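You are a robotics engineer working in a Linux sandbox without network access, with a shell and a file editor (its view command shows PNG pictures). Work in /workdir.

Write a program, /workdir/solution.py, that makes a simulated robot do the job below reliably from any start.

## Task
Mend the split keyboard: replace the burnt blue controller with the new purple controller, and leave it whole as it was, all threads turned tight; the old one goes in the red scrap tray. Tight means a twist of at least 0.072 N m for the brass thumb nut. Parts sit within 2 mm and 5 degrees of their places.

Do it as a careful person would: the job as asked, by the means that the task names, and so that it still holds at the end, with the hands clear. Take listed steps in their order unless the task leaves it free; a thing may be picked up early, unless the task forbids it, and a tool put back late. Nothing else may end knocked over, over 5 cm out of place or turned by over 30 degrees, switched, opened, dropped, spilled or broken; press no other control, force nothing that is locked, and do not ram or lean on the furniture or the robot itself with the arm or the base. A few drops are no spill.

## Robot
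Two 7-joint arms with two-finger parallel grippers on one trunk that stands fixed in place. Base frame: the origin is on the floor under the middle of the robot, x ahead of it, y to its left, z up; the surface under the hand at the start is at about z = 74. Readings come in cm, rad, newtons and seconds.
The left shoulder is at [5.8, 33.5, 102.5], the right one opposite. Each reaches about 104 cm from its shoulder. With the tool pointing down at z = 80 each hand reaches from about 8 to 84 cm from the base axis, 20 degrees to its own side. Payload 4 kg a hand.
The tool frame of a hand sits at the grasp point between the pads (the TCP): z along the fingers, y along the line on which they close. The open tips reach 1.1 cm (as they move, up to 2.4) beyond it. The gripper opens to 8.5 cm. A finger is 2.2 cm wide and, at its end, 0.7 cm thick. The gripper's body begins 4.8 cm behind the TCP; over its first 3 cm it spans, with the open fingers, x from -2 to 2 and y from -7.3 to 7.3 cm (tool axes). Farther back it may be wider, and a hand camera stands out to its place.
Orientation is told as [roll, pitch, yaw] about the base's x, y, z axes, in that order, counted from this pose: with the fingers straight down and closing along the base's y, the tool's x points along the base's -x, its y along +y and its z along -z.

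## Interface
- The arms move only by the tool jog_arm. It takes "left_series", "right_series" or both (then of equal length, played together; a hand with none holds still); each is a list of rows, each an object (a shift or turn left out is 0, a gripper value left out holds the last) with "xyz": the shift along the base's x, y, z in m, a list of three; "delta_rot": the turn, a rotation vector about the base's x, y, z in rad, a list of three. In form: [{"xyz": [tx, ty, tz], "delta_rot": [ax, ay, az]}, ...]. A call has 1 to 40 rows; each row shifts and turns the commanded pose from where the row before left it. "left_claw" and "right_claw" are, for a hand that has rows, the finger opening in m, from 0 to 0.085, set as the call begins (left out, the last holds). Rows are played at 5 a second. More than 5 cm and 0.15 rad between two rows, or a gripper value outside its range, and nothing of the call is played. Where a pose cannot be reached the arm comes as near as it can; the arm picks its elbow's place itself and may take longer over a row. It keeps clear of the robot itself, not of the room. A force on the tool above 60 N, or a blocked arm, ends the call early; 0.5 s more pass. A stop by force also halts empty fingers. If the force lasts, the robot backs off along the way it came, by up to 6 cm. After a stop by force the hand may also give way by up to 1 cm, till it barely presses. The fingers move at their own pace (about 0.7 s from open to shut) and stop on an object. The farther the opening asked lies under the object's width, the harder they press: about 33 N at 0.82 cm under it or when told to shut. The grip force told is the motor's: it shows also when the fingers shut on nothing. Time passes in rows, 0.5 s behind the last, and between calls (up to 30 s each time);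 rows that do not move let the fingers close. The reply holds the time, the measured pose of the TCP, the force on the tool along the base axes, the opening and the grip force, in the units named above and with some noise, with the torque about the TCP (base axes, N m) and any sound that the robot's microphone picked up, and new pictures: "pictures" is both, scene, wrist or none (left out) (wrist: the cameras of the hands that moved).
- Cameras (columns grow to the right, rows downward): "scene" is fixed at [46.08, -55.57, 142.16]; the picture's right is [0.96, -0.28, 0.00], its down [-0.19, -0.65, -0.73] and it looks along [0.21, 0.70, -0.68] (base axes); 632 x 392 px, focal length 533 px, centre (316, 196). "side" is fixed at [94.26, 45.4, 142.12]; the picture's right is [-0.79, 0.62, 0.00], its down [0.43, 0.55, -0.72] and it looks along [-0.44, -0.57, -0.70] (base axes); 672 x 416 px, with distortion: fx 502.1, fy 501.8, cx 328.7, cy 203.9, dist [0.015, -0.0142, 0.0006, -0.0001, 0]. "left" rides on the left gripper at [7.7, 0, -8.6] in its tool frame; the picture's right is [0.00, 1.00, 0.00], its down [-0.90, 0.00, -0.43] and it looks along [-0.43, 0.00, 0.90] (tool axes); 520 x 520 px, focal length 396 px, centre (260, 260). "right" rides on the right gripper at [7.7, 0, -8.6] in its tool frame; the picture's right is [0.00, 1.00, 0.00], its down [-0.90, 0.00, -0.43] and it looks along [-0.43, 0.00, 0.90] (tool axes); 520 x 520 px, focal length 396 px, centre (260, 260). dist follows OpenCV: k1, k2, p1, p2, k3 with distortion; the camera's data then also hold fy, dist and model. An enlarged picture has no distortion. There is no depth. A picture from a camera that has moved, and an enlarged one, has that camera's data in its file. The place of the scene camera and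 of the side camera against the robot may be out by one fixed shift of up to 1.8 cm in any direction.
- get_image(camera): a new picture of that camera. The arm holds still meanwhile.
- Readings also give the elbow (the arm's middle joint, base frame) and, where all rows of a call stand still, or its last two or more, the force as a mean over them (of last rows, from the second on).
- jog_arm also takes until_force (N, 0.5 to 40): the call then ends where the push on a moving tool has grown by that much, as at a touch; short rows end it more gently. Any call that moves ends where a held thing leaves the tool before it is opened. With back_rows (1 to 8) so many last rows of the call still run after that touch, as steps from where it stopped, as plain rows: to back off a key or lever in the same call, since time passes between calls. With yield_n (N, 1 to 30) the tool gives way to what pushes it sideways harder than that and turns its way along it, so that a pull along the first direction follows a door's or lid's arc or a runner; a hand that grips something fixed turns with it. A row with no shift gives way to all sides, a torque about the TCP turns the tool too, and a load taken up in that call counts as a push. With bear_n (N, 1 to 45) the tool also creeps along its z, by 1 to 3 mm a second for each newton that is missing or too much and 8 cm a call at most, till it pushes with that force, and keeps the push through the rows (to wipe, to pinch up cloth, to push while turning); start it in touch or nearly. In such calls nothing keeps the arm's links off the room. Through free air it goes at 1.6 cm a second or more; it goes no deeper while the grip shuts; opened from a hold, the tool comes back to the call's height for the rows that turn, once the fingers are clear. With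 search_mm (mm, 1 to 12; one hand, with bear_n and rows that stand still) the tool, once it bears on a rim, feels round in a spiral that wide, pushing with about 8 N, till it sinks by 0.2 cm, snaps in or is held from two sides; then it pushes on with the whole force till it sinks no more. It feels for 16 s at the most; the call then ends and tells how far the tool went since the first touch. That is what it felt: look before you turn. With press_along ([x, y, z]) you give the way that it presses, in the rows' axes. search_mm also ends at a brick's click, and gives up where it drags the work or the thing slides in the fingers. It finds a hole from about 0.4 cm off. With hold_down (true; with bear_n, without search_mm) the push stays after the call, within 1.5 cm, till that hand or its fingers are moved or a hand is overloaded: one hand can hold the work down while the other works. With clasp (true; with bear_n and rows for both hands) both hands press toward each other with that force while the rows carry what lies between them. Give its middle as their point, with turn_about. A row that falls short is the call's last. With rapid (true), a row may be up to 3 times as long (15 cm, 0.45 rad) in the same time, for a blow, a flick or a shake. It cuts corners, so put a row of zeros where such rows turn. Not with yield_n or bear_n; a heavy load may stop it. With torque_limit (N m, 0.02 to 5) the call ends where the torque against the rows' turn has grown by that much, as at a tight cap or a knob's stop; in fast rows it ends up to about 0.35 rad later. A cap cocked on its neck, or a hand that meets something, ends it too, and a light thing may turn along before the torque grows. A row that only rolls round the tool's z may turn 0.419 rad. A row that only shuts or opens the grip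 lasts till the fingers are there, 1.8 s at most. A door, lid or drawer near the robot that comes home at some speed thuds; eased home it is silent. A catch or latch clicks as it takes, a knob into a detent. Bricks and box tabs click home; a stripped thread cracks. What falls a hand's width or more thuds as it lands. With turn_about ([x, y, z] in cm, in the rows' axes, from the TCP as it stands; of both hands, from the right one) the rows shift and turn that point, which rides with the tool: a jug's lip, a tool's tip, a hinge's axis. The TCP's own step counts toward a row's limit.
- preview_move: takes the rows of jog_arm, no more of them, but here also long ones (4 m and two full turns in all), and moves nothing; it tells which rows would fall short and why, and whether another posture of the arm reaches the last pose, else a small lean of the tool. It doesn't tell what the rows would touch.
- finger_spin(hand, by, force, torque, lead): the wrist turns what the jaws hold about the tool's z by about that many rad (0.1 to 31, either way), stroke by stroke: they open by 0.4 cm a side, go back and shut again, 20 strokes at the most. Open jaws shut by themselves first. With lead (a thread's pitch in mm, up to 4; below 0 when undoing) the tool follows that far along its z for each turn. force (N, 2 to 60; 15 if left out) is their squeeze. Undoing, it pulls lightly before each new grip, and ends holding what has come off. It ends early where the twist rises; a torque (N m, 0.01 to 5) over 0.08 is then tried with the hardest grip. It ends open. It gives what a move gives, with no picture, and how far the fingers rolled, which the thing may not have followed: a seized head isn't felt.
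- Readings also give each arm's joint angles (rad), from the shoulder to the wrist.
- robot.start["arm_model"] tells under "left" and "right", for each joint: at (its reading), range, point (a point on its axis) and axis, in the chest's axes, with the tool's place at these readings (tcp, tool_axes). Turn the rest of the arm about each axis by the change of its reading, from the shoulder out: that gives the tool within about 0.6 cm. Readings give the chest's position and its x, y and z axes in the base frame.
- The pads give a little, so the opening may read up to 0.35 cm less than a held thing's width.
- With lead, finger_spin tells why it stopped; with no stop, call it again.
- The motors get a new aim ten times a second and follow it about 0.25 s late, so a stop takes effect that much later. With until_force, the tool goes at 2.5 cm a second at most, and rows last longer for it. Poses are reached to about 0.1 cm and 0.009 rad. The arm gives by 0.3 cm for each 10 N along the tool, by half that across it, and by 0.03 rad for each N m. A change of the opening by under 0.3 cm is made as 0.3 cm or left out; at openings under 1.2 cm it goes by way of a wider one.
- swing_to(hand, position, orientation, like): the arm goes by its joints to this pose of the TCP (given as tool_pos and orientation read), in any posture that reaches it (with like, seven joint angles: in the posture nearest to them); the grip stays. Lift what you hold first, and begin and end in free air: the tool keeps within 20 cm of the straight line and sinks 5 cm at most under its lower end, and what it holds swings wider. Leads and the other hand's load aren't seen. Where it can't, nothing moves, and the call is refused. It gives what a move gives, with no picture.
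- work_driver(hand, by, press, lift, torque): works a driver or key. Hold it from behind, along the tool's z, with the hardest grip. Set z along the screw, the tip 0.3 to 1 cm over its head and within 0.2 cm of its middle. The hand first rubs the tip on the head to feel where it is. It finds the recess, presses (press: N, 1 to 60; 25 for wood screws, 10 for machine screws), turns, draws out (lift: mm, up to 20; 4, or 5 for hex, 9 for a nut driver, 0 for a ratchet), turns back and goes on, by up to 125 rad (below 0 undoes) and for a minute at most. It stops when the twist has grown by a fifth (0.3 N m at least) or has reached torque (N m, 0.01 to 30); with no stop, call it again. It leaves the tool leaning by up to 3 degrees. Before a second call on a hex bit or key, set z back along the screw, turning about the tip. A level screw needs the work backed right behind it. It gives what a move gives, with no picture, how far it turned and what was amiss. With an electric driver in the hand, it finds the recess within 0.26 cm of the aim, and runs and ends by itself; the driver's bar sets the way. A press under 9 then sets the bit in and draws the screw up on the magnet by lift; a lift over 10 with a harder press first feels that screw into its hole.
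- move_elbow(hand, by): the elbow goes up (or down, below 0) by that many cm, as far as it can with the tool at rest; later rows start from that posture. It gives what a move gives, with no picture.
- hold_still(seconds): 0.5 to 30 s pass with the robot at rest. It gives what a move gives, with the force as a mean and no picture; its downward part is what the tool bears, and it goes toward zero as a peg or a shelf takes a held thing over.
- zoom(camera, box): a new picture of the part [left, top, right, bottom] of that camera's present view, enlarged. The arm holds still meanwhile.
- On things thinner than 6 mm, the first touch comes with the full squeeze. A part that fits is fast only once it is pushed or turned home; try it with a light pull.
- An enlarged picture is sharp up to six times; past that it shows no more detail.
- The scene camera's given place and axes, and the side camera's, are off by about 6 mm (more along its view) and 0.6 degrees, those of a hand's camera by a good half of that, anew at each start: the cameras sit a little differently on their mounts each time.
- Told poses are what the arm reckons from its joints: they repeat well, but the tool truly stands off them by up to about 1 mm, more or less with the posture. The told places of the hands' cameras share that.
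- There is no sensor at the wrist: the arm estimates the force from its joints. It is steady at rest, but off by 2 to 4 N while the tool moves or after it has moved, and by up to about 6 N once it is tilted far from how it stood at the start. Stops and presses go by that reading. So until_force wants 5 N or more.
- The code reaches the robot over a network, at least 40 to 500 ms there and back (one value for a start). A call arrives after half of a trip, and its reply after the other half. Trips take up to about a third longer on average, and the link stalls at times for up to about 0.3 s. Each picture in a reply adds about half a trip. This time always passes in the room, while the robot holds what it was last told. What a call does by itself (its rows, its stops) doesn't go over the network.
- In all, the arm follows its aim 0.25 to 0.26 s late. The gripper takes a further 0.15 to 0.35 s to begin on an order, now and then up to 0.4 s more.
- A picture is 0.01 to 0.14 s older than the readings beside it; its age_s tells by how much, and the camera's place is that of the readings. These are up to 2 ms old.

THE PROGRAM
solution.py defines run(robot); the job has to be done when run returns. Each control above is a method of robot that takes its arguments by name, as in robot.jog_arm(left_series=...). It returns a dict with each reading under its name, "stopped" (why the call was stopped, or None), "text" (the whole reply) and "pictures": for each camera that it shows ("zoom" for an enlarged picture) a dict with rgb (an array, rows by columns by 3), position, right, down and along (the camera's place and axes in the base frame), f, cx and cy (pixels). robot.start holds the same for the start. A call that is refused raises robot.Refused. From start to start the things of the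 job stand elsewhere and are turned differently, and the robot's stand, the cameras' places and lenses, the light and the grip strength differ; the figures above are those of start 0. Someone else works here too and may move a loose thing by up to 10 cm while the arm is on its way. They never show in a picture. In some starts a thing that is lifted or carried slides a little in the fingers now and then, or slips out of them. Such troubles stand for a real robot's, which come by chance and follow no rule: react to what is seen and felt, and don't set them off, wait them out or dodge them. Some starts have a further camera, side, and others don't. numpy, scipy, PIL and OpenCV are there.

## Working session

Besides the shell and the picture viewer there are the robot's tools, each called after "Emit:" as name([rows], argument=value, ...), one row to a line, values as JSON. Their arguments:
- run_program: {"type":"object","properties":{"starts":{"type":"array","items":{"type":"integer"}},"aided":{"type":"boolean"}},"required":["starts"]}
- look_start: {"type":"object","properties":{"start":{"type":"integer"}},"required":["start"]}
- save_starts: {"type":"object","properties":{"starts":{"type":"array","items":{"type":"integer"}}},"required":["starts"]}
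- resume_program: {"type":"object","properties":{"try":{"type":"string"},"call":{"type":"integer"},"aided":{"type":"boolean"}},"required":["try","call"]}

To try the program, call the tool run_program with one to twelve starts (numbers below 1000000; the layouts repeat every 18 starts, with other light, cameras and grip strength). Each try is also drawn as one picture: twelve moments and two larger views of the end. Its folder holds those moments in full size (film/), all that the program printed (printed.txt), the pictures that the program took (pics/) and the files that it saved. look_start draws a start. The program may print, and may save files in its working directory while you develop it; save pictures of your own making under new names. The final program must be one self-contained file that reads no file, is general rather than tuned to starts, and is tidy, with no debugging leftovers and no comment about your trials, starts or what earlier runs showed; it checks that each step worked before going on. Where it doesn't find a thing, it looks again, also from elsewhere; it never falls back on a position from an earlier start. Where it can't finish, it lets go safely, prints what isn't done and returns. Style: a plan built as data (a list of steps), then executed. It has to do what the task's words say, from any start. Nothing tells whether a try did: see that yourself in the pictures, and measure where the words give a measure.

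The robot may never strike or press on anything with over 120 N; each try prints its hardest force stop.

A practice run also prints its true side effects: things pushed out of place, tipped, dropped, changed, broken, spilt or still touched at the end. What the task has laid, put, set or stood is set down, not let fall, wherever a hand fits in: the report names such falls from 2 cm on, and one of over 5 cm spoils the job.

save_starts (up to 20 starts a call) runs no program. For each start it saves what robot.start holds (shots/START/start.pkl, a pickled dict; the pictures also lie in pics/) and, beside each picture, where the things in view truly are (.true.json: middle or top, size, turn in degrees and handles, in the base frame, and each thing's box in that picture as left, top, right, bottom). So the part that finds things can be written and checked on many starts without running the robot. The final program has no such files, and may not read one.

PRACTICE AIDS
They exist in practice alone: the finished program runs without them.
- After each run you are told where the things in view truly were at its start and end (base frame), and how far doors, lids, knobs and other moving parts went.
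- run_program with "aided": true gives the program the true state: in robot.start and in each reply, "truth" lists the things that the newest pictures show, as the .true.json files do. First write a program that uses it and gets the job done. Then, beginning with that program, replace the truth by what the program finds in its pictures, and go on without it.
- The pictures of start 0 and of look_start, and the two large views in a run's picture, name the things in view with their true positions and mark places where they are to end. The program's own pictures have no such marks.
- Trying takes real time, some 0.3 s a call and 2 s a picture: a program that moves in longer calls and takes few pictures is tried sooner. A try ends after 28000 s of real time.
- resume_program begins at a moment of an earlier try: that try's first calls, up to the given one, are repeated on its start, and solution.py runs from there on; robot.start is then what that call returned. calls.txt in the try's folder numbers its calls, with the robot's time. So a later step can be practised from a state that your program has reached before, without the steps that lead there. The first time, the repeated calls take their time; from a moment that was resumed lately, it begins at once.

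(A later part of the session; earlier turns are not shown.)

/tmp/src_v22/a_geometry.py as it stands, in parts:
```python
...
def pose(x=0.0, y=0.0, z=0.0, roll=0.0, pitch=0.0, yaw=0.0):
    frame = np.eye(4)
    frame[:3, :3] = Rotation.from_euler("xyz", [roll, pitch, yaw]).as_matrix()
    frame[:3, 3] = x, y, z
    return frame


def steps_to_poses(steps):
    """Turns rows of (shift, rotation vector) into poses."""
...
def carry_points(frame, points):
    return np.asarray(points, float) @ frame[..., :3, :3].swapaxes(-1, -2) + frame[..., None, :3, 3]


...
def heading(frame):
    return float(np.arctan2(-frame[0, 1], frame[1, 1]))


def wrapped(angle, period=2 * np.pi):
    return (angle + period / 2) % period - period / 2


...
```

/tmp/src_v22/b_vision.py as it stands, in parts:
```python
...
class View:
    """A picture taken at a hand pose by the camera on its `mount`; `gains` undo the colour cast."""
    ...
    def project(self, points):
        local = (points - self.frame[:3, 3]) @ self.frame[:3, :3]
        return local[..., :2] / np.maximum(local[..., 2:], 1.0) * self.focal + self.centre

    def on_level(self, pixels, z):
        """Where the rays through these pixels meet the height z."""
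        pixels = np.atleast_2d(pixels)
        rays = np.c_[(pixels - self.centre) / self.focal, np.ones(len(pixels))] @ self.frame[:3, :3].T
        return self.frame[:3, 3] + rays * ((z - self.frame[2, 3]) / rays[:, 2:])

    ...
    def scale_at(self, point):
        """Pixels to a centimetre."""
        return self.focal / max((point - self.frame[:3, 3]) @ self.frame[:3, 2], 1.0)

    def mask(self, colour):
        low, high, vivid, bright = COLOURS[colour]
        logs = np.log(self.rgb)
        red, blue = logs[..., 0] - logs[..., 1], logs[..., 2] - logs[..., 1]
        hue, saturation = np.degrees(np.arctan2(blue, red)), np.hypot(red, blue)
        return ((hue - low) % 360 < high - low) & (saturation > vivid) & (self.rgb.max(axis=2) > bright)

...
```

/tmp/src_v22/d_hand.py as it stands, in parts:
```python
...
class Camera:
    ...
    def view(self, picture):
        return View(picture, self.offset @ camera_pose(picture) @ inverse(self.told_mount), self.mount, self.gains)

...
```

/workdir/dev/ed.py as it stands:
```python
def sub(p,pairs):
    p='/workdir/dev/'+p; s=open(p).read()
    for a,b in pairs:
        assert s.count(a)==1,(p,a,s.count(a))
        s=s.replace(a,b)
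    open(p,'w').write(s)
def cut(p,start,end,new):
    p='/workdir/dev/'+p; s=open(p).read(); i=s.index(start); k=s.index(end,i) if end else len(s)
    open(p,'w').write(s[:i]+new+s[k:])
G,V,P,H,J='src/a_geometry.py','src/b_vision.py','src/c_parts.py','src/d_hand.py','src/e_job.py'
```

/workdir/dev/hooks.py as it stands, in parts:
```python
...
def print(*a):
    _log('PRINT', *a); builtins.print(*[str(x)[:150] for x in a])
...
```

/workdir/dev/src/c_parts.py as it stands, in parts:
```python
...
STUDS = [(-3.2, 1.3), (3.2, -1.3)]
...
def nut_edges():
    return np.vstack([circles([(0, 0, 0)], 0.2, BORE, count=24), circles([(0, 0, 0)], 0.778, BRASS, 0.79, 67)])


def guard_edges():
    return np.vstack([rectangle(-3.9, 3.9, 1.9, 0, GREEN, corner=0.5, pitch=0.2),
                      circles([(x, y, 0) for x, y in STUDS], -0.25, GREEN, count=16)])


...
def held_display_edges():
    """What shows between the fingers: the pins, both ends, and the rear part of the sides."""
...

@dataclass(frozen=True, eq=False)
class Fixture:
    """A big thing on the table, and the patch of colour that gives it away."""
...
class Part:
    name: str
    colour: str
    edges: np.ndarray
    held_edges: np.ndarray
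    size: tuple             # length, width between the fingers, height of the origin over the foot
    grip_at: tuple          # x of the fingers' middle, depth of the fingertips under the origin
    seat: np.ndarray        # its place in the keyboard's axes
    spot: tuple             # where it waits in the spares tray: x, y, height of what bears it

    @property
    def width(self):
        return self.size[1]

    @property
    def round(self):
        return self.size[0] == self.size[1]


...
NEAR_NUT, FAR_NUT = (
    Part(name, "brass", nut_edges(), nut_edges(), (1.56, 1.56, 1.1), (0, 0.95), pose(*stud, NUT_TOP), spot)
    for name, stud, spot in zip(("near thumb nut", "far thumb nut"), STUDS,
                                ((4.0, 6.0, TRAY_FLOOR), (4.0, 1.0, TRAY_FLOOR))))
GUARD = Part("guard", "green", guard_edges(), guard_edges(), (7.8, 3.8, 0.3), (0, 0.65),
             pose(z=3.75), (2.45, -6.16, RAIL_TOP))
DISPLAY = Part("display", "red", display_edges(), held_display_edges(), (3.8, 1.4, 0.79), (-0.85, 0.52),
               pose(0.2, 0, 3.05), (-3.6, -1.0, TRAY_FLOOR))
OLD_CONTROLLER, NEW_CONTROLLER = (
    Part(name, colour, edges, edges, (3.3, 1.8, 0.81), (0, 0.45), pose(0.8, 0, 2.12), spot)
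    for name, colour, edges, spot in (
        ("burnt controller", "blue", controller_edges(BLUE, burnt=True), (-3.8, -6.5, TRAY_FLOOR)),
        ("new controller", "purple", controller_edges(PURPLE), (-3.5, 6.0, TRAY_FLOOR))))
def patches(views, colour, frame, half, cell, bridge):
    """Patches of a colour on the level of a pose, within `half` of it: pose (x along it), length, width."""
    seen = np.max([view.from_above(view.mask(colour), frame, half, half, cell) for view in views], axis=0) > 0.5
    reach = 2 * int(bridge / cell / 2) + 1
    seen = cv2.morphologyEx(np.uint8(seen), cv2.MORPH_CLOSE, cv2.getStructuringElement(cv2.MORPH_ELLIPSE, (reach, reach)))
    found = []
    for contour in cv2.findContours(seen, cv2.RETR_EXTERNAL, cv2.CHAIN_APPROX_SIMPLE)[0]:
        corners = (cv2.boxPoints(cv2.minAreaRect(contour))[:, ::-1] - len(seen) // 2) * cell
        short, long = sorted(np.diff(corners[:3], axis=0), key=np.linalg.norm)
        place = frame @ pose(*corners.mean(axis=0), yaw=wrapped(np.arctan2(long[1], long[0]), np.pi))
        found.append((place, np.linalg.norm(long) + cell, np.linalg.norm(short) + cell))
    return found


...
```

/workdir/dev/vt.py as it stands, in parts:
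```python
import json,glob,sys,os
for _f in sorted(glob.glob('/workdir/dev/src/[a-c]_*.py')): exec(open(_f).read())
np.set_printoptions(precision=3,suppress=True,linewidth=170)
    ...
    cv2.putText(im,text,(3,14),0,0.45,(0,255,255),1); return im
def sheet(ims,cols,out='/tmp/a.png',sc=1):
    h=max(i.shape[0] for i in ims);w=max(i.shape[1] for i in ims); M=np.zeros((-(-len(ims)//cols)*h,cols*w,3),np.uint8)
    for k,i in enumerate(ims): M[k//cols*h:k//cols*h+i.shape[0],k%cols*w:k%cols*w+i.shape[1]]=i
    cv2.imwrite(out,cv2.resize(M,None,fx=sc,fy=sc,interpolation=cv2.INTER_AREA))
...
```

```bash
cd /workdir && cat > dev/ds.py <<'EOF'
import json,glob,sys,os,pickle,time
for _f in sorted(glob.glob('/workdir/dev/src/[a-c]_*.py')): exec(open(_f).read())
np.set_printoptions(precision=2,suppress=True,linewidth=170)
PARTS={p.name:p for p in (NEAR_NUT,FAR_NUT,GUARD,DISPLAY,OLD_CONTROLLER,NEW_CONTROLLER)}
def load(f):
    d=pickle.load(open(f,'rb')); d['V']=[View(*v) for v in d['views']]; d['P']=PARTS[d['part']]; d['tag']=f.split('start')[1].replace('/drop_',' ')[:-4][:12]; return d
def cases(pat='*',runs='023'): return [load(f) for f in sorted(glob.glob('/workdir/runs/%s_*/drop_%s.pkl'%(runs,pat)))]
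def show(v): return np.ascontiguousarray(np.clip((v.rgb/255)**0.75*255,0,255).astype(np.uint8)[:,:,::-1])
def six(T): return np.r_[T[:3,3],np.degrees(Rotation.from_matrix(T[:3,:3]).as_euler('xyz'))]
def sheet(ims,cols,out='/tmp/a.png',sc=1):
    h=max(i.shape[0] for i in ims);w=max(i.shape[1] for i in ims); M=np.zeros((-(-len(ims)//cols)*h,cols*w,3),np.uint8)
    for k,i in enumerate(ims): M[k//cols*h:k//cols*h+i.shape[0],k%cols*w:k%cols*w+i.shape[1]]=i
    cv2.imwrite(out,cv2.resize(M,None,fx=sc,fy=sc,interpolation=cv2.INTER_AREA))
def label(im,t): cv2.putText(im,t,(3,16),0,0.55,(0,0,0),3); cv2.putText(im,t,(3,16),0,0.55,(0,255,255),1); return im
EOF
python - <<'EOF'
exec(open('/workdir/dev/ds.py').read())
ims=[]
for d in cases():
    t=d['truth']
    if t['tilt']>40 :
        ims.append(label(show(d['V'][1])[90:430,90:430].copy(),'%s y%d t%d'%(d['tag'],t['yaw'],t['tilt'])))
print(len(ims)); sheet(ims,6,sc=0.9)
EOF
```

```text
23
```

View /tmp/a.png

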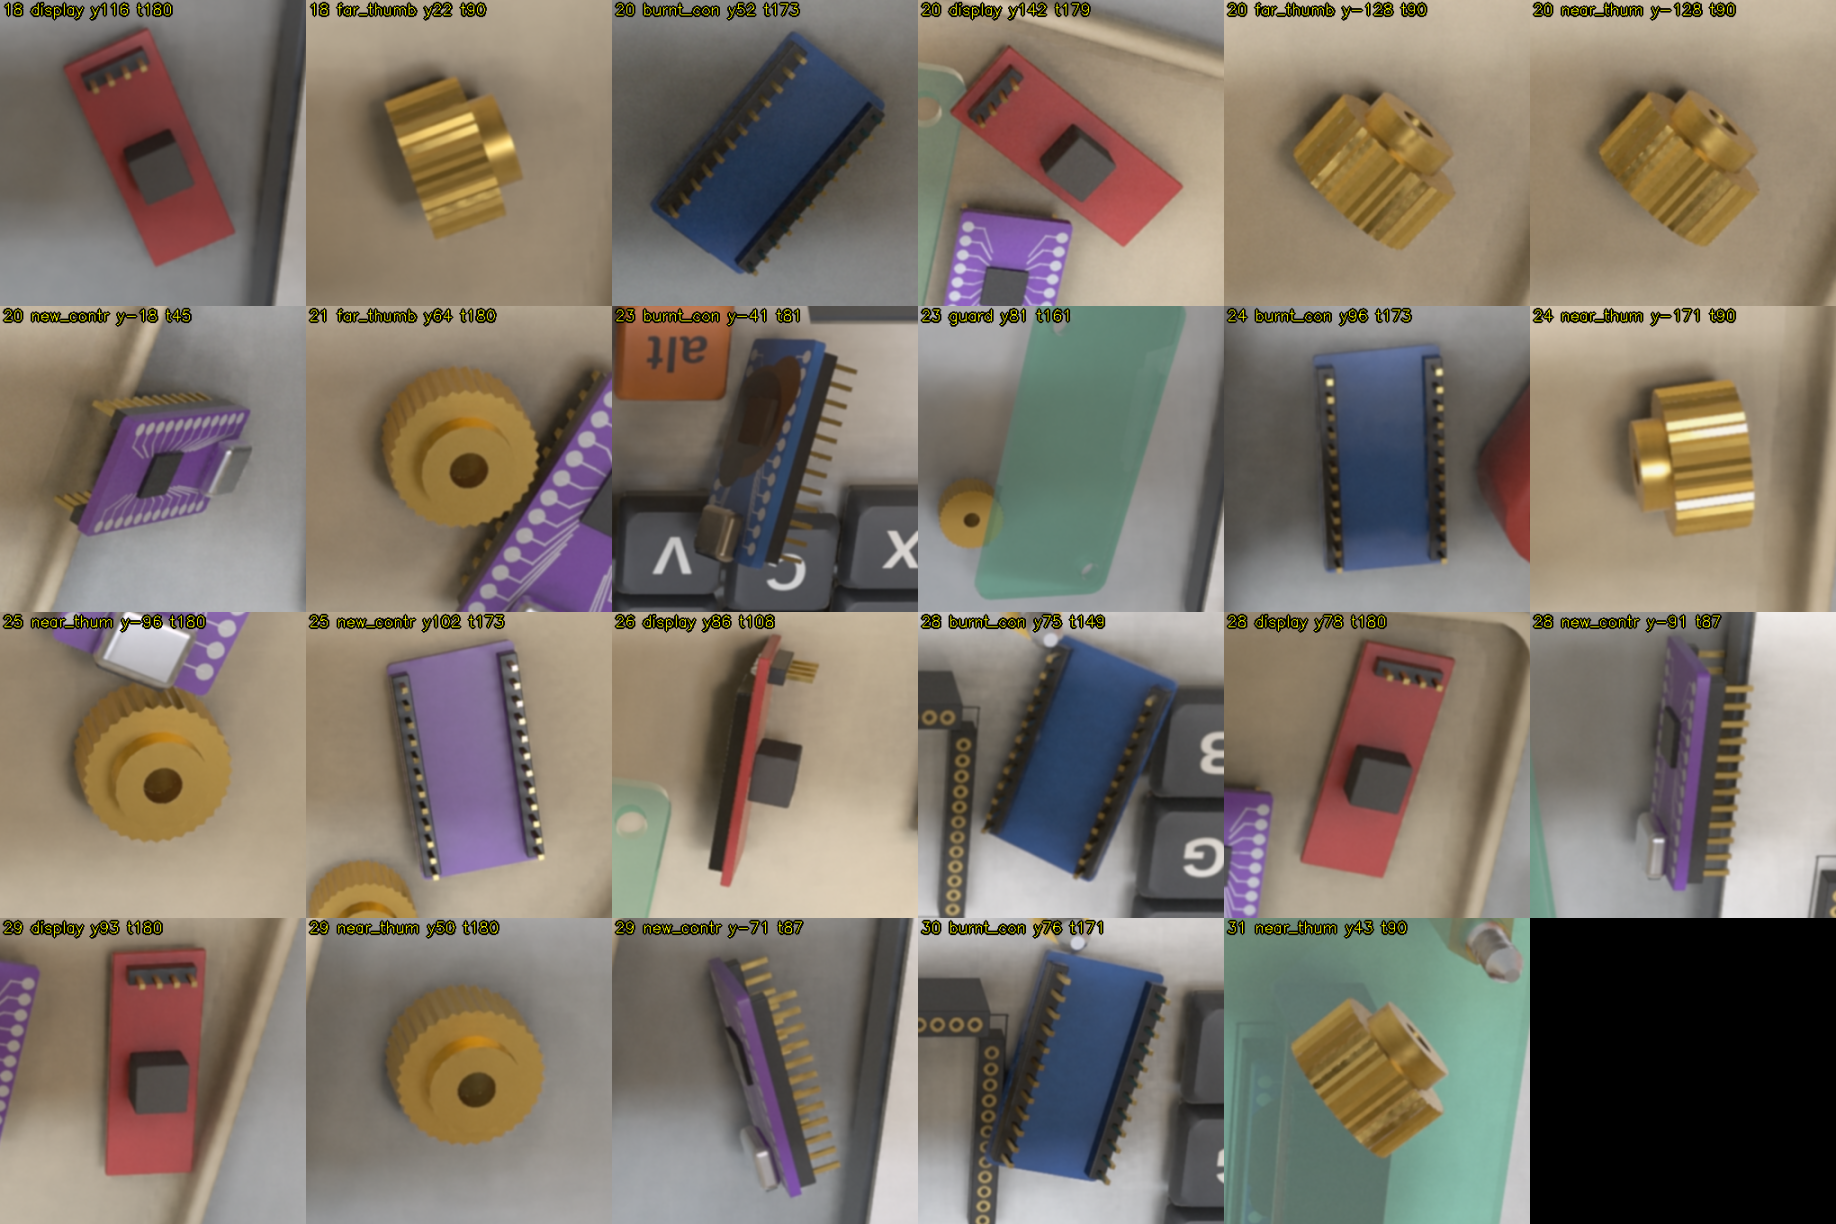

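```bash
cd /workdir && cat > /tmp/e.py <<'EOF'
exec(open('/workdir/dev/ed.py').read())
s=open('/workdir/dev/'+V).read().rstrip('\n')+'''


# ---------------------------------------------------------------- solid models and their fit
# A solid is a pair of its corners and its look. A part's solids are listed from the bottom up.

OWN, BLACK, PLAIN = 1, 2, 3


def block(x0, x1, y0, y1, z0, z1, look):
    return np.array(list(itertools.product((x0, x1), (y0, y1), (z0, z1)))), look


def drum(x, y, radius, z0, z1, look):
    angles = np.arange(16) * np.pi / 8
    return np.array([(x + radius * np.cos(angle), y + radius * np.sin(angle), z) for angle in angles for z in (z0, z1)]), look


class Silhouette:
    """Where a view shows a colour, and where it is dark; rates how well a pose of a solid model explains that."""
    SHRINK = 3

    def __init__(self, view, colour, near):
        self.view, scale = view, view.scale_at(near[:3, 3]) / self.SHRINK
        small = np.array(view.rgb.shape[1::-1]) // self.SHRINK
        coloured, brightness = (cv2.resize(np.float32(image[:small[1] * self.SHRINK, :small[0] * self.SHRINK]), small,
                                           interpolation=cv2.INTER_AREA) for image in (view.mask(colour), view.rgb.max(axis=2)))
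        self.area = np.sum(coloured)
        usual = np.sum(brightness * coloured) / max(self.area, 1)
        self.rewards = {OWN: coloured - 0.5, BLACK: np.clip(1.5 - 2.5 * brightness / (usual + 1), -0.5, 0.5) * 0.6}
        self.blobs = cv2.findContours(bridged(coloured > 0.5, 0.8 * scale), cv2.RETR_EXTERNAL, cv2.CHAIN_APPROX_SIMPLE)[0]
        self.blobs = [blob for blob in self.blobs if cv2.arcLength(blob, True) > 2 * scale]

    def ray(self, near):
        """The line of sight to the middle of the patch of colour that lies nearest to a pose."""
        aim = tuple(self.view.project(near[:3, 3]) / self.SHRINK)
        blob = max(self.blobs, key=lambda blob: cv2.pointPolygonTest(blob, aim, True))
        pixel = (np.array(cv2.minAreaRect(blob)[0]) + 0.5) * self.SHRINK - 0.5
        along = self.view.on_level(pixel, 0)[0] - self.view.frame[:3, 3]
        return self.view.frame[:3, 3], along / np.linalg.norm(along)

    def draw(self, solids, frame):
        canvas = np.zeros(self.rewards[OWN].shape, np.uint8)
        from_above = (self.view.frame[:3, 3] - frame[:3, 3]) @ frame[:3, 2] > 0
        for corners, look in solids if from_above else solids[::-1]:
            pixels = (self.view.project(carry_points(frame, corners)) + 0.5) / self.SHRINK - 0.5
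            cv2.fillConvexPoly(canvas, cv2.convexHull(np.int32(pixels * 16)), look, shift=4)
        return canvas

    def score(self, solids, frame):
        canvas = self.draw(solids, frame)
        return sum(np.sum(reward[canvas == look]) for look, reward in self.rewards.items())

    def share(self, solids, frame):
        """How much of what should show the colour does."""
        drawn = self.draw(solids, frame) == OWN
        return np.sum(self.rewards[OWN][drawn] + 0.5), np.sum(drawn)


def bridged(mask, reach):
    size = 2 * int(reach / 2) + 1
    return cv2.morphologyEx(np.uint8(mask), cv2.MORPH_CLOSE, cv2.getStructuringElement(cv2.MORPH_ELLIPSE, (size, size)))


def meeting_point(rays):
    across = [np.eye(3) - np.outer(along, along) for _, along in rays]
    return np.linalg.solve(sum(across), sum(side @ origin for side, (origin, _) in zip(across, rays)))


def climb(score, frame, lever, steps):
    """Shifts and turns a pose, by each step (cm) in turn, for as long as its score rises."""
    best = score(frame)
    for step in steps:
        moves = steps_to_poses(np.vstack([np.eye(6), -np.eye(6)]) * step / np.r_[1, 1, 1, lever])
        for _ in range(6):
            before = best
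            for move in moves:
                if (rating := score(frame @ move)) > best:
                    best, frame = rating, frame @ move
            if best == before:
                break
    return best, frame


def fit_solids(solids, silhouettes, near):
    """The pose, any way up, of a solid model near a pose."""
    body = max((corners for corners, look in solids if look == OWN), key=lambda corners: np.ptp(corners[:, 0]))
    to_origin, (x, y, _) = pose(*-body.mean(axis=0)), np.ptp(body, axis=0) / 2
    middle = pose(*meeting_point([silhouette.ray(near) for silhouette in silhouettes]))

    def score(frame):
        return sum(silhouette.score(solids, frame @ to_origin) for silhouette in silhouettes)

    guesses = []
    for roll, pitch in itertools.product(np.radians([0, 45, 90, 135, 180, 225, 270, 315]), (0, -0.6, 0.6, -1.3, 1.3)):
        guesses.append(max((middle @ pose(0, 0, 0, roll, pitch, yaw) for yaw in np.arange(24) * np.pi / 12), key=score))
    found = [climb(score, guess, (y, x, x), (0.3, 0.15)) for guess in sorted(guesses, key=score)[-6:]]
    best = max(found, key=lambda result: result[0])[1]
    for steps in ((0.15, 0.08), (0.08, 0.04, 0.02)):
        flips = [best, best @ pose(roll=np.pi), best @ pose(pitch=np.pi), best @ pose(yaw=np.pi)]
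        best = max((climb(score, flip, (y, x, x), steps) for flip in flips), key=lambda result: result[0])[1]
    return best @ to_origin

'''
open('/workdir/dev/'+V,'w').write(s)
sub(P,[
('''@dataclass(frozen=True, eq=False)
class Fixture:''','''NUT_SOLIDS = [drum(0, 0, 0.2, -1.1, -1.1, BLACK), drum(0, 0, 0.44, -1.1, -0.8, OWN), drum(0, 0, 0.78, -0.8, 0, OWN),
              drum(0, 0, 0.2, 0, 0, BLACK)]
GUARD_SOLIDS = [drum(x, y, 0.24, -0.3, -0.3, PLAIN) for x, y in STUDS] + [block(-3.9, 3.9, -1.9, 1.9, -0.3, 0, OWN)] \\
    + [drum(x, y, 0.24, 0, 0, PLAIN) for x, y in STUDS]
DISPLAY_SOLIDS = [block(-0.25, 0.45, -0.35, 0.35, -0.79, -0.12, BLACK), block(-1.73, -1.47, -0.5, 0.5, -0.37, -0.12, BLACK),
                  block(-1.9, 1.9, -0.7, 0.7, -0.12, 0, OWN), block(-1.3, 1.7, -0.62, 0.62, 0, 0.25, BLACK)]
CONTROLLER_SOLIDS = [block(-1.52, 1.52, y - 0.125, y + 0.125, -0.41, -0.16, BLACK) for y in (-0.762, 0.762)] + [
    block(-1.65, 1.65, -0.9, 0.9, -0.16, 0, OWN), block(-0.75, -0.05, -0.35, 0.35, 0, 0.1, BLACK),
    block(0.98, 1.72, -0.45, 0.45, 0, 0.32, PLAIN)]


@dataclass(frozen=True, eq=False)
class Fixture:'''),
("""    held_edges: np.ndarray
""","""    held_edges: np.ndarray
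    solids: list
"""),
("nut_edges(), nut_edges(), (1.56","nut_edges(), nut_edges(), NUT_SOLIDS, (1.56"),
("guard_edges(), guard_edges(), (7.8","guard_edges(), guard_edges(), GUARD_SOLIDS, (7.8"),
("held_display_edges(), (3.8","held_display_edges(), DISPLAY_SOLIDS, (3.8"),
("edges, edges, (3.3","edges, edges, CONTROLLER_SOLIDS, (3.3"),
("""    reach = 2 * int(bridge / cell / 2) + 1
    seen = cv2.morphologyEx(np.uint8(seen), cv2.MORPH_CLOSE, cv2.getStructuringElement(cv2.MORPH_ELLIPSE, (reach, reach)))
""",""),
("cv2.findContours(seen, cv2.RETR","cv2.findContours(bridged(seen, bridge / cell), cv2.RETR"),
])
EOF
python /tmp/e.py && cat > /tmp/t1.py <<'EOF'
exec(open('/workdir/dev/ds.py').read())
from multiprocessing import Pool
files=sorted(glob.glob('/workdir/runs/023_*/drop_%s.pkl'%(sys.argv[1] if len(sys.argv)>1 else '*')),key=lambda f:(f.split('drop_')[1].replace('near','far'),f))
def one(f):
    d=load(f); t=d['truth']; P=d['P']; near=pose(*t['centre']); t0=time.time()
    S=[Silhouette(v,P.colour,near) for v in d['V'][1:]]
    if not all(s.blobs for s in S): return d['tag']+' noblob',None,True
    F=fit_solids(P.solids,S,near); sh=np.sum([s.share(P.solids,F) for s in S],axis=0)
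    zc={'b':-0.55,'g':-0.15,'r':-0.27,'p':-0.245}['p' if P.colour=='blue' else P.colour[0]]
    c=(F@pose(z=zc))[:3,3]-t['centre']; tilt=np.degrees(np.arccos(F[2,2])); yaw=np.degrees(heading(F))-90
    dy=0 if P.round else np.degrees(wrapped(np.radians(yaw-t['yaw']),np.pi if P is GUARD else 2*np.pi))
    bad=np.linalg.norm(c)>0.3 or abs(tilt-t['tilt'])>12 or (abs(dy)>10 and not 60<tilt<120)
    txt='%s d %s tilt %d/%d dyaw %d share %.2f cover %.2f %.1fs %s'%(d['tag'].ljust(12),c,tilt,t['tilt'],dy,sh[0]/sh[1],sh[0]/sum(s.area for s in S),time.time()-t0,'BAD' if bad else '')
    ims=[]
    for s in S:
        im=show(s.view); cv=cv2.resize(s.draw(P.solids,F),None,fx=3,fy=3,interpolation=cv2.INTER_NEAREST)
        for k,col in ((1,(0,255,0)),(2,(0,0,255))): cv2.drawContours(im,cv2.findContours(np.uint8(cv==k),cv2.RETR_LIST,cv2.CHAIN_APPROX_SIMPLE)[0],-1,col,1)
        cv2.drawContours(im,cv2.findContours(np.uint8(s.view.mask(P.colour)),cv2.RETR_LIST,cv2.CHAIN_APPROX_SIMPLE)[0],-1,(255,255,0),1)
        ims.append(im[60:460,60:460])
    return txt,label(np.hstack(ims),txt[:60]),bad
with Pool(2) as p: R=p.map(one,files)
for r in R: print(r[0])
B=[r[1] for r in R if r[2] and r[1] is not None]
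if B: sheet(B[:10],2,sc=0.7)
EOF
OMP_NUM_THREADS=1 python /tmp/t1.py
```

```text
/tmp/t1.py:10: RuntimeWarning: invalid value encountered in arccos
  c=(F@pose(z=zc))[:3,3]-t['centre']; tilt=np.degrees(np.arccos(F[2,2])); yaw=np.degrees(heading(F))-90
/tmp/t1.py:13: RuntimeWarning: invalid value encountered in scalar divide
  txt='%s d %s tilt %d/%d dyaw %d share %.2f cover %.2f %.1fs %s'%(d['tag'].ljust(12),c,tilt,t['tilt'],dy,sh[0]/sh[1],sh[0]/sum(s.area for s in S),time.time()-t0,'BAD' if bad else '')
multiprocessing.pool.RemoteTraceback: 
"""
Traceback (most recent call last):
  File "/tmp/t1.py", line 13, in one
    txt='%s d %s tilt %d/%d dyaw %d share %.2f cover %.2f %.1fs %s'%(d['tag'].ljust(12),c,tilt,t['tilt'],dy,sh[0]/sh[1],sh[0]/sum(s.area for s in S),time.time()-t0,'BAD' if bad else '')
        ~~~~~~~~~~~~~~~~~~~~~~~~~~~~~~~~~~~~~~~~~~~~~~~~~~~~~~~~~~~^~~~~~~~~~~~~~~~~~~~~~~~~~~~~~~~~~~~~~~~~~~~~~~~~~~~~~~~~~~~~~~~~~~~~~~~~~~~~~~~~~~~~~~~~~~~~~~~~~~~~~~~~~~~~~~~~~~~~~
ValueError: cannot convert float NaN to integer
"""

The above exception was the direct cause of the following exception:

Traceback (most recent call last):
  File "/tmp/t1.py", line 21, in <module>
    with Pool(2) as p: R=p.map(one,files)
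                         ~~~~~^^^^^^^^^^^
ValueError: cannot convert float NaN to integer
```

```bash
cd /workdir && ls dev dev/src && wc -l dev/src/*.py && cat dev/build.sh && cat dev/src/a_geometry.py dev/src/b_vision.py
```

```text
dev:
base.py
build.sh
cal0.npy
ds.py
ed.py
geo.py
hooks.py
mkresume.py
mont.py
old
ringcal.py
src
sum.sh
vt.py
x_drop.py

dev/src:
a_geometry.py
b_vision.py
c_parts.py
d_hand.py
e_job.py
   65 dev/src/a_geometry.py
  271 dev/src/b_vision.py
  183 dev/src/c_parts.py
  194 dev/src/d_hand.py
  497 dev/src/e_job.py
 1210 total
#!/bin/bash
# build.sh [final] [extra files...]
cd /workdir
if [ "$1" = final ]; then cat dev/src/*.py > solution.py; else cat dev/src/*.py dev/hooks.py "$@" > solution.py; fi
python -c "import ast;ast.parse(open('/workdir/solution.py').read())" && wc -l solution.py
import itertools
from dataclasses import dataclass

import cv2
import numpy as np
from scipy.optimize import least_squares
from scipy.spatial.transform import Rotation

# ---------------------------------------------------------------- poses (4 x 4, cm and rad)


def pose(x=0.0, y=0.0, z=0.0, roll=0.0, pitch=0.0, yaw=0.0):
    frame = np.eye(4)
    frame[:3, :3] = Rotation.from_euler("xyz", [roll, pitch, yaw]).as_matrix()
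    frame[:3, 3] = x, y, z
    return frame


def steps_to_poses(steps):
    """Turns rows of (shift, rotation vector) into poses."""
    steps = np.array(steps, float)
    frames = np.tile(np.eye(4), steps.shape[:-1] + (1, 1))
    frames[..., :3, :3] = Rotation.from_rotvec(steps[..., 3:]).as_matrix()
    frames[..., :3, 3] = steps[..., :3]
    return frames


def step_between(start, end):
    """The (shift, rotation vector) that leads from one pose to another, in the first one's axes."""
    change = inverse(start) @ end
    return np.r_[change[:3, 3], Rotation.from_matrix(change[:3, :3]).as_rotvec()]


def mean_pose(frames):
    return frames[0] @ steps_to_poses(np.mean([step_between(frames[0], frame) for frame in frames], axis=0))


def inverse(frame):
    return np.linalg.inv(frame)


def carry_points(frame, points):
    return np.asarray(points, float) @ frame[..., :3, :3].swapaxes(-1, -2) + frame[..., None, :3, 3]


def shifted(frame, x=0.0, y=0.0, z=0.0):
    return pose(x, y, z) @ frame


def at_height(frame, z):
    return shifted(frame, z=z - frame[2, 3])


def heading(frame):
    return float(np.arctan2(-frame[0, 1], frame[1, 1]))


def wrapped(angle, period=2 * np.pi):
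    return (angle + period / 2) % period - period / 2


def apart(first, second):
    return float(np.linalg.norm(first[:2, 3] - second[:2, 3]))


# ---------------------------------------------------------------- pictures

# Hue from, hue to (degrees in the plane of log R/G and log B/G), least saturation, least brightness.
COLOURS = {
    "red": (-16, 14, 0.45, 35),
    "orange": (-58, -25, 0.5, 50),
    "brass": (-90, -62, 0.45, 45),
    "beige": (-80, -40, 0.085, 100),
    "green": (165, 225, 0.15, 50),
    "purple": (42, 88, 0.3, 35),
    "blue": (98, 155, 0.3, 35),
}


class View:
    """A picture taken at a hand pose by the camera on its `mount`; `gains` undo the colour cast."""

    def __init__(self, picture, hand, mount, gains):
        self.hand, self.frame = hand, hand @ mount
        self.focal = picture["f"]
        self.centre = np.array([picture["cx"], picture["cy"]]) - 0.5
        self.rgb = cv2.GaussianBlur(np.float32(picture["rgb"] * gains), (0, 0), 1.0) + 4

    def project(self, points):
        local = (points - self.frame[:3, 3]) @ self.frame[:3, :3]
        return local[..., :2] / np.maximum(local[..., 2:], 1.0) * self.focal + self.centre

    def on_level(self, pixels, z):
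        """Where the rays through these pixels meet the height z."""
        pixels = np.atleast_2d(pixels)
        rays = np.c_[(pixels - self.centre) / self.focal, np.ones(len(pixels))] @ self.frame[:3, :3].T
        return self.frame[:3, 3] + rays * ((z - self.frame[2, 3]) / rays[:, 2:])

    def shows(self, pixels, margin=3):
        return np.all((pixels >= margin) & (pixels < np.array(self.rgb.shape[1::-1]) - margin), axis=-1)

    def scale_at(self, point):
        """Pixels to a centimetre."""
        return self.focal / max((point - self.frame[:3, 3]) @ self.frame[:3, 2], 1.0)

    def mask(self, colour):
        low, high, vivid, bright = COLOURS[colour]
        logs = np.log(self.rgb)
        red, blue = logs[..., 0] - logs[..., 1], logs[..., 2] - logs[..., 1]
        hue, saturation = np.degrees(np.arctan2(blue, red)), np.hypot(red, blue)
        return ((hue - low) % 360 < high - low) & (saturation > vivid) & (self.rgb.max(axis=2) > bright)

    def from_above(self, image, frame, half_x, half_y, cell):
        """Resamples an image of this view on the xy plane of a pose: rows along x, columns along y."""
        x, y = np.meshgrid(spaced(half_x, cell), spaced(half_y, cell), indexing="ij")
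        pixels = self.project(carry_points(frame, np.dstack([x, y, 0 * x])))
        return cv2.remap(np.float32(image), np.float32(pixels), None, cv2.INTER_LINEAR)


def camera_pose(picture):
    frame = pose(*picture["position"])
    axes = np.array([picture["right"], picture["down"], picture["along"]], float).T
    frame[:3, :3] = Rotation.from_matrix(axes).as_matrix()
    return frame


def spaced(half, step):
    count = int(round(half / step))
    return np.arange(-count, count + 1) * step


# ---------------------------------------------------------------- edge models and their fit
# An edge sample is a row of: place (3), direction (3), tone (3), wall (1). Seen from above, the
# tone (weights on R, G, B) is stronger to the left of the direction. Where the wall below an edge
# faces the camera, the outline runs along the wall's foot.


def samples(points, directions, tone, wall):
    count = len(points)
    return np.c_[points, np.broadcast_to(directions, (count, 3)), np.tile(tone, (count, 1)), np.full(count, wall)]


def line(start, end, tone, wall=0.0, pitch=0.1):
    span = np.subtract(end, start, dtype=float)
    length = np.linalg.norm(span)
    count = max(2, int(length / pitch))
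    return samples(start + np.outer((np.arange(count) + 0.5) / count, span), span / length, tone, wall)


def rectangle(x0, x1, half_y, z, tone, wall=0.0, corner=0.06, pitch=0.1):
    x, y = (x0 + corner, x1 - corner), half_y - corner
    sides = [((x[0], -half_y), (x[1], -half_y)), ((x1, -y), (x1, y)),
             ((x[1], half_y), (x[0], half_y)), ((x0, y), (x0, -y))]
    return np.vstack([line((*start, z), (*end, z), tone, wall, pitch) for start, end in sides])


def circles(centres, radius, tone, wall=0.0, count=8):
    angles = (np.arange(count) + 0.5) * 2 * np.pi / count
    spokes = np.c_[np.cos(angles), np.sin(angles), np.zeros(count)]
    return np.vstack([samples(centre + radius * spokes, np.cross([0, 0, 1], spokes), tone, wall)
                      for centre in np.array(centres, float)])


def outline(model, frame, view):
    """The samples' places in the model's axes, their pixels, and the pixel direction toward the tone."""
    eye = carry_points(inverse(frame), view.frame[None, :3, 3])
    faces_eye = np.sum((eye - model[:, :3]) * np.cross(model[:, 3:6], [0, 0, 1]), axis=-1) > 0
    places = model[:, :3] - (faces_eye * model[:, 9])[..., None] * [0, 0, 1]
    pixels = view.project(carry_points(frame, places))
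    along = view.project(carry_points(frame, places + 0.01 * model[:, 3:6])) - pixels
    return places, pixels, along[..., ::-1] * [1, -1] / np.linalg.norm(along, axis=-1, keepdims=True)


def best_candidate(model, views, frames, blur):
    """Of many poses, the one whose edges lie best on those of the pictures, blurred by `blur` cm."""
    model = model[np.linspace(0, len(model) - 1, min(len(model), 160)).astype(int)]
    scores = np.zeros(len(frames))
    for view in views:
        sigma = max(1.0, blur * view.scale_at(frames[0, :3, 3]))
        logs = cv2.GaussianBlur(np.log(view.rgb), (0, 0), sigma)
        slopes = np.stack([np.gradient(logs, axis=1), np.gradient(logs, axis=0)], axis=2) * sigma
        for first in range(0, len(frames), 500):
            _, pixels, inward = outline(model, frames[first:first + 500], view)
            shown = view.shows(pixels)
            column, row = np.moveaxis(np.rint(pixels * shown[..., None]).astype(int), -1, 0)
            rise = np.einsum("mnac,mna,nc->mn", slopes[row, column], inward, model[:, 6:9])
            scores[first:first + 500] += np.mean(np.tanh(rise / 0.1) * shown, axis=1)
    return frames[np.argmax(scores)]


def match_edges(model, frame, view, reach):
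    """Looks for each sample's edge within `reach` pixels; gives the places, and their edges as lines."""
    places, pixels, inward = outline(model, frame, view)
    offsets = np.arange(-reach - 2.0, reach + 3.0)
    across = np.float32(pixels[:, None] + offsets[:, None] * inward[:, None])
    strips = cv2.remap(view.rgb, across, None, cv2.INTER_LINEAR, borderMode=cv2.BORDER_REPLICATE)
    slopes = (strips[:, 2:] - strips[:, :-2]) / strips.mean(axis=1, keepdims=True)
    rise = np.einsum("nsc,nc->ns", slopes, model[:, 6:9])
    peak = np.argmax(rise[:, 1:-1] * np.exp(-0.5 * (offsets[2:-2] / reach) ** 2), axis=1) + 1
    before, top, after = (rise[np.arange(len(rise)), peak + side] for side in (-1, 0, 1))
    offset = offsets[peak + 1] + np.clip(0.5 * (before - after) / np.minimum(before - 2 * top + after, -1e-6), -1, 1)
    found = (top > 0.05) & view.shows(pixels) & (np.abs(offset) < reach)
    return places[found], inward[found], (np.sum(pixels * inward, axis=1) + offset)[found]


def edge_errors(matches, frame, view):
    places, inward, levels = matches
    return np.sum(view.project(carry_points(frame, places)) * inward, axis=-1) - levels


def refine(model, views, frame, prior, spread):
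    """Draws a pose onto the edges, held to `prior` within `spread`; gives it and the share of edges met."""
    spread = np.maximum(spread, 1e-4)
    probes = steps_to_poses(np.vstack([np.zeros(6), 1e-4 * np.eye(6)]))
    for reach in (10, 10, 8, 8, 6, 5, 4, 3, 3, 3):
        matches = [match_edges(model, frame, view, reach) for view in views]
        for _ in range(3):
            errors = np.hstack([edge_errors(match, frame @ probes, view) for match, view in zip(matches, views)])
            weights = 1 / np.sqrt((1 + (errors[0] / (0.08 * reach ** 2)) ** 2) * max(1.0, errors.shape[1] / 30))
            system = np.vstack([(errors[1:] - errors[0]).T / 1e-4 * weights[:, None], np.diag(1 / spread)])
            wanted = np.r_[-errors[0] * weights, -step_between(prior, frame) / spread]
            frame = frame @ steps_to_poses(np.linalg.lstsq(system, wanted, rcond=None)[0])
    shown = sum(np.sum(view.shows(outline(model, frame, view)[1])) for view in views)
    return frame, np.sum(np.abs(errors[0]) < 2) / max(shown, 0.3 * len(model))


def fit(model, views, guess, spread, step=0.08):
    """The pose of a model within `spread` (shifts and turns in its own axes) of a guess."""
    spread = np.array(spread, float)
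    size = np.abs(model[:, :3]).max(axis=0)
    levers = np.r_[1, 1, 1, size[1], size[0], size[:2].max()]
    axes = [spaced(half, step / lever) if half * lever > step else [0] for half, lever in zip(spread, levers)]
    start = best_candidate(model, views, guess @ steps_to_poses(list(itertools.product(*axes))), step / 2)
    return max((refine(model, views, frame, guess, spread) for frame in (guess, start)), key=lambda found: found[1])


# ---------------------------------------------------------------- solid models and their fit
# A solid is a pair of its corners and its look. A part's solids are listed from the bottom up.

OWN, BLACK, PLAIN = 1, 2, 3


def block(x0, x1, y0, y1, z0, z1, look):
    return np.array(list(itertools.product((x0, x1), (y0, y1), (z0, z1)))), look


def drum(x, y, radius, z0, z1, look):
    angles = np.arange(16) * np.pi / 8
    return np.array([(x + radius * np.cos(angle), y + radius * np.sin(angle), z) for angle in angles for z in (z0, z1)]), look


class Silhouette:
    """Where a view shows a colour, and where it is dark; rates how well a pose of a solid model explains that."""
    SHRINK = 3

    def __init__(self, view, colour, near):
        self.view, scale = view, view.scale_at(near[:3, 3]) / self.SHRINK
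        small = np.array(view.rgb.shape[1::-1]) // self.SHRINK
        coloured, brightness = (cv2.resize(np.float32(image[:small[1] * self.SHRINK, :small[0] * self.SHRINK]), small,
                                           interpolation=cv2.INTER_AREA) for image in (view.mask(colour), view.rgb.max(axis=2)))
        self.area = np.sum(coloured)
        usual = np.sum(brightness * coloured) / max(self.area, 1)
        self.rewards = {OWN: coloured - 0.5, BLACK: np.clip(1.5 - 2.5 * brightness / (usual + 1), -0.5, 0.5) * 0.6}
        self.blobs = cv2.findContours(bridged(coloured > 0.5, 0.8 * scale), cv2.RETR_EXTERNAL, cv2.CHAIN_APPROX_SIMPLE)[0]
        self.blobs = [blob for blob in self.blobs if cv2.arcLength(blob, True) > 2 * scale]

    def ray(self, near):
        """The line of sight to the middle of the patch of colour that lies nearest to a pose."""
        aim = tuple(self.view.project(near[:3, 3]) / self.SHRINK)
        blob = max(self.blobs, key=lambda blob: cv2.pointPolygonTest(blob, aim, True))
        pixel = (np.array(cv2.minAreaRect(blob)[0]) + 0.5) * self.SHRINK - 0.5
        along = self.view.on_level(pixel, 0)[0] - self.view.frame[:3, 3]
        return self.view.frame[:3, 3], along / np.linalg.norm(along)

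    def draw(self, solids, frame):
        canvas = np.zeros(self.rewards[OWN].shape, np.uint8)
        from_above = (self.view.frame[:3, 3] - frame[:3, 3]) @ frame[:3, 2] > 0
        for corners, look in solids if from_above else solids[::-1]:
            pixels = (self.view.project(carry_points(frame, corners)) + 0.5) / self.SHRINK - 0.5
            cv2.fillConvexPoly(canvas, cv2.convexHull(np.int32(pixels * 16)), look, shift=4)
        return canvas

    def score(self, solids, frame):
        canvas = self.draw(solids, frame)
        return sum(np.sum(reward[canvas == look]) for look, reward in self.rewards.items())

    def share(self, solids, frame):
        """How much of what should show the colour does."""
        drawn = self.draw(solids, frame) == OWN
        return np.sum(self.rewards[OWN][drawn] + 0.5), np.sum(drawn)


def bridged(mask, reach):
    size = 2 * int(reach / 2) + 1
    return cv2.morphologyEx(np.uint8(mask), cv2.MORPH_CLOSE, cv2.getStructuringElement(cv2.MORPH_ELLIPSE, (size, size)))


def meeting_point(rays):
    across = [np.eye(3) - np.outer(along, along) for _, along in rays]
    return np.linalg.solve(sum(across), sum(side @ origin for side, (origin, _) in zip(across, rays)))


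def climb(score, frame, lever, steps):
    """Shifts and turns a pose, by each step (cm) in turn, for as long as its score rises."""
    best = score(frame)
    for step in steps:
        moves = steps_to_poses(np.vstack([np.eye(6), -np.eye(6)]) * step / np.r_[1, 1, 1, lever])
        for _ in range(6):
            before = best
            for move in moves:
                if (rating := score(frame @ move)) > best:
                    best, frame = rating, frame @ move
            if best == before:
                break
    return best, frame


def fit_solids(solids, silhouettes, near):
    """The pose, any way up, of a solid model near a pose."""
    body = max((corners for corners, look in solids if look == OWN), key=lambda corners: np.ptp(corners[:, 0]))
    to_origin, (x, y, _) = pose(*-body.mean(axis=0)), np.ptp(body, axis=0) / 2
    middle = pose(*meeting_point([silhouette.ray(near) for silhouette in silhouettes]))

    def score(frame):
        return sum(silhouette.score(solids, frame @ to_origin) for silhouette in silhouettes)

    guesses = []
    for roll, pitch in itertools.product(np.radians([0, 45, 90, 135, 180, 225, 270, 315]), (0, -0.6, 0.6, -1.3, 1.3)):
        guesses.append(max((middle @ pose(0, 0, 0, roll, pitch, yaw) for yaw in np.arange(24) * np.pi / 12), key=score))
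    found = [climb(score, guess, (y, x, x), (0.3, 0.15)) for guess in sorted(guesses, key=score)[-6:]]
    best = max(found, key=lambda result: result[0])[1]
    for steps in ((0.15, 0.08), (0.08, 0.04, 0.02)):
        flips = [best, best @ pose(roll=np.pi), best @ pose(pitch=np.pi), best @ pose(yaw=np.pi)]
        best = max((climb(score, flip, (y, x, x), steps) for flip in flips), key=lambda result: result[0])[1]
    return best @ to_origin
```

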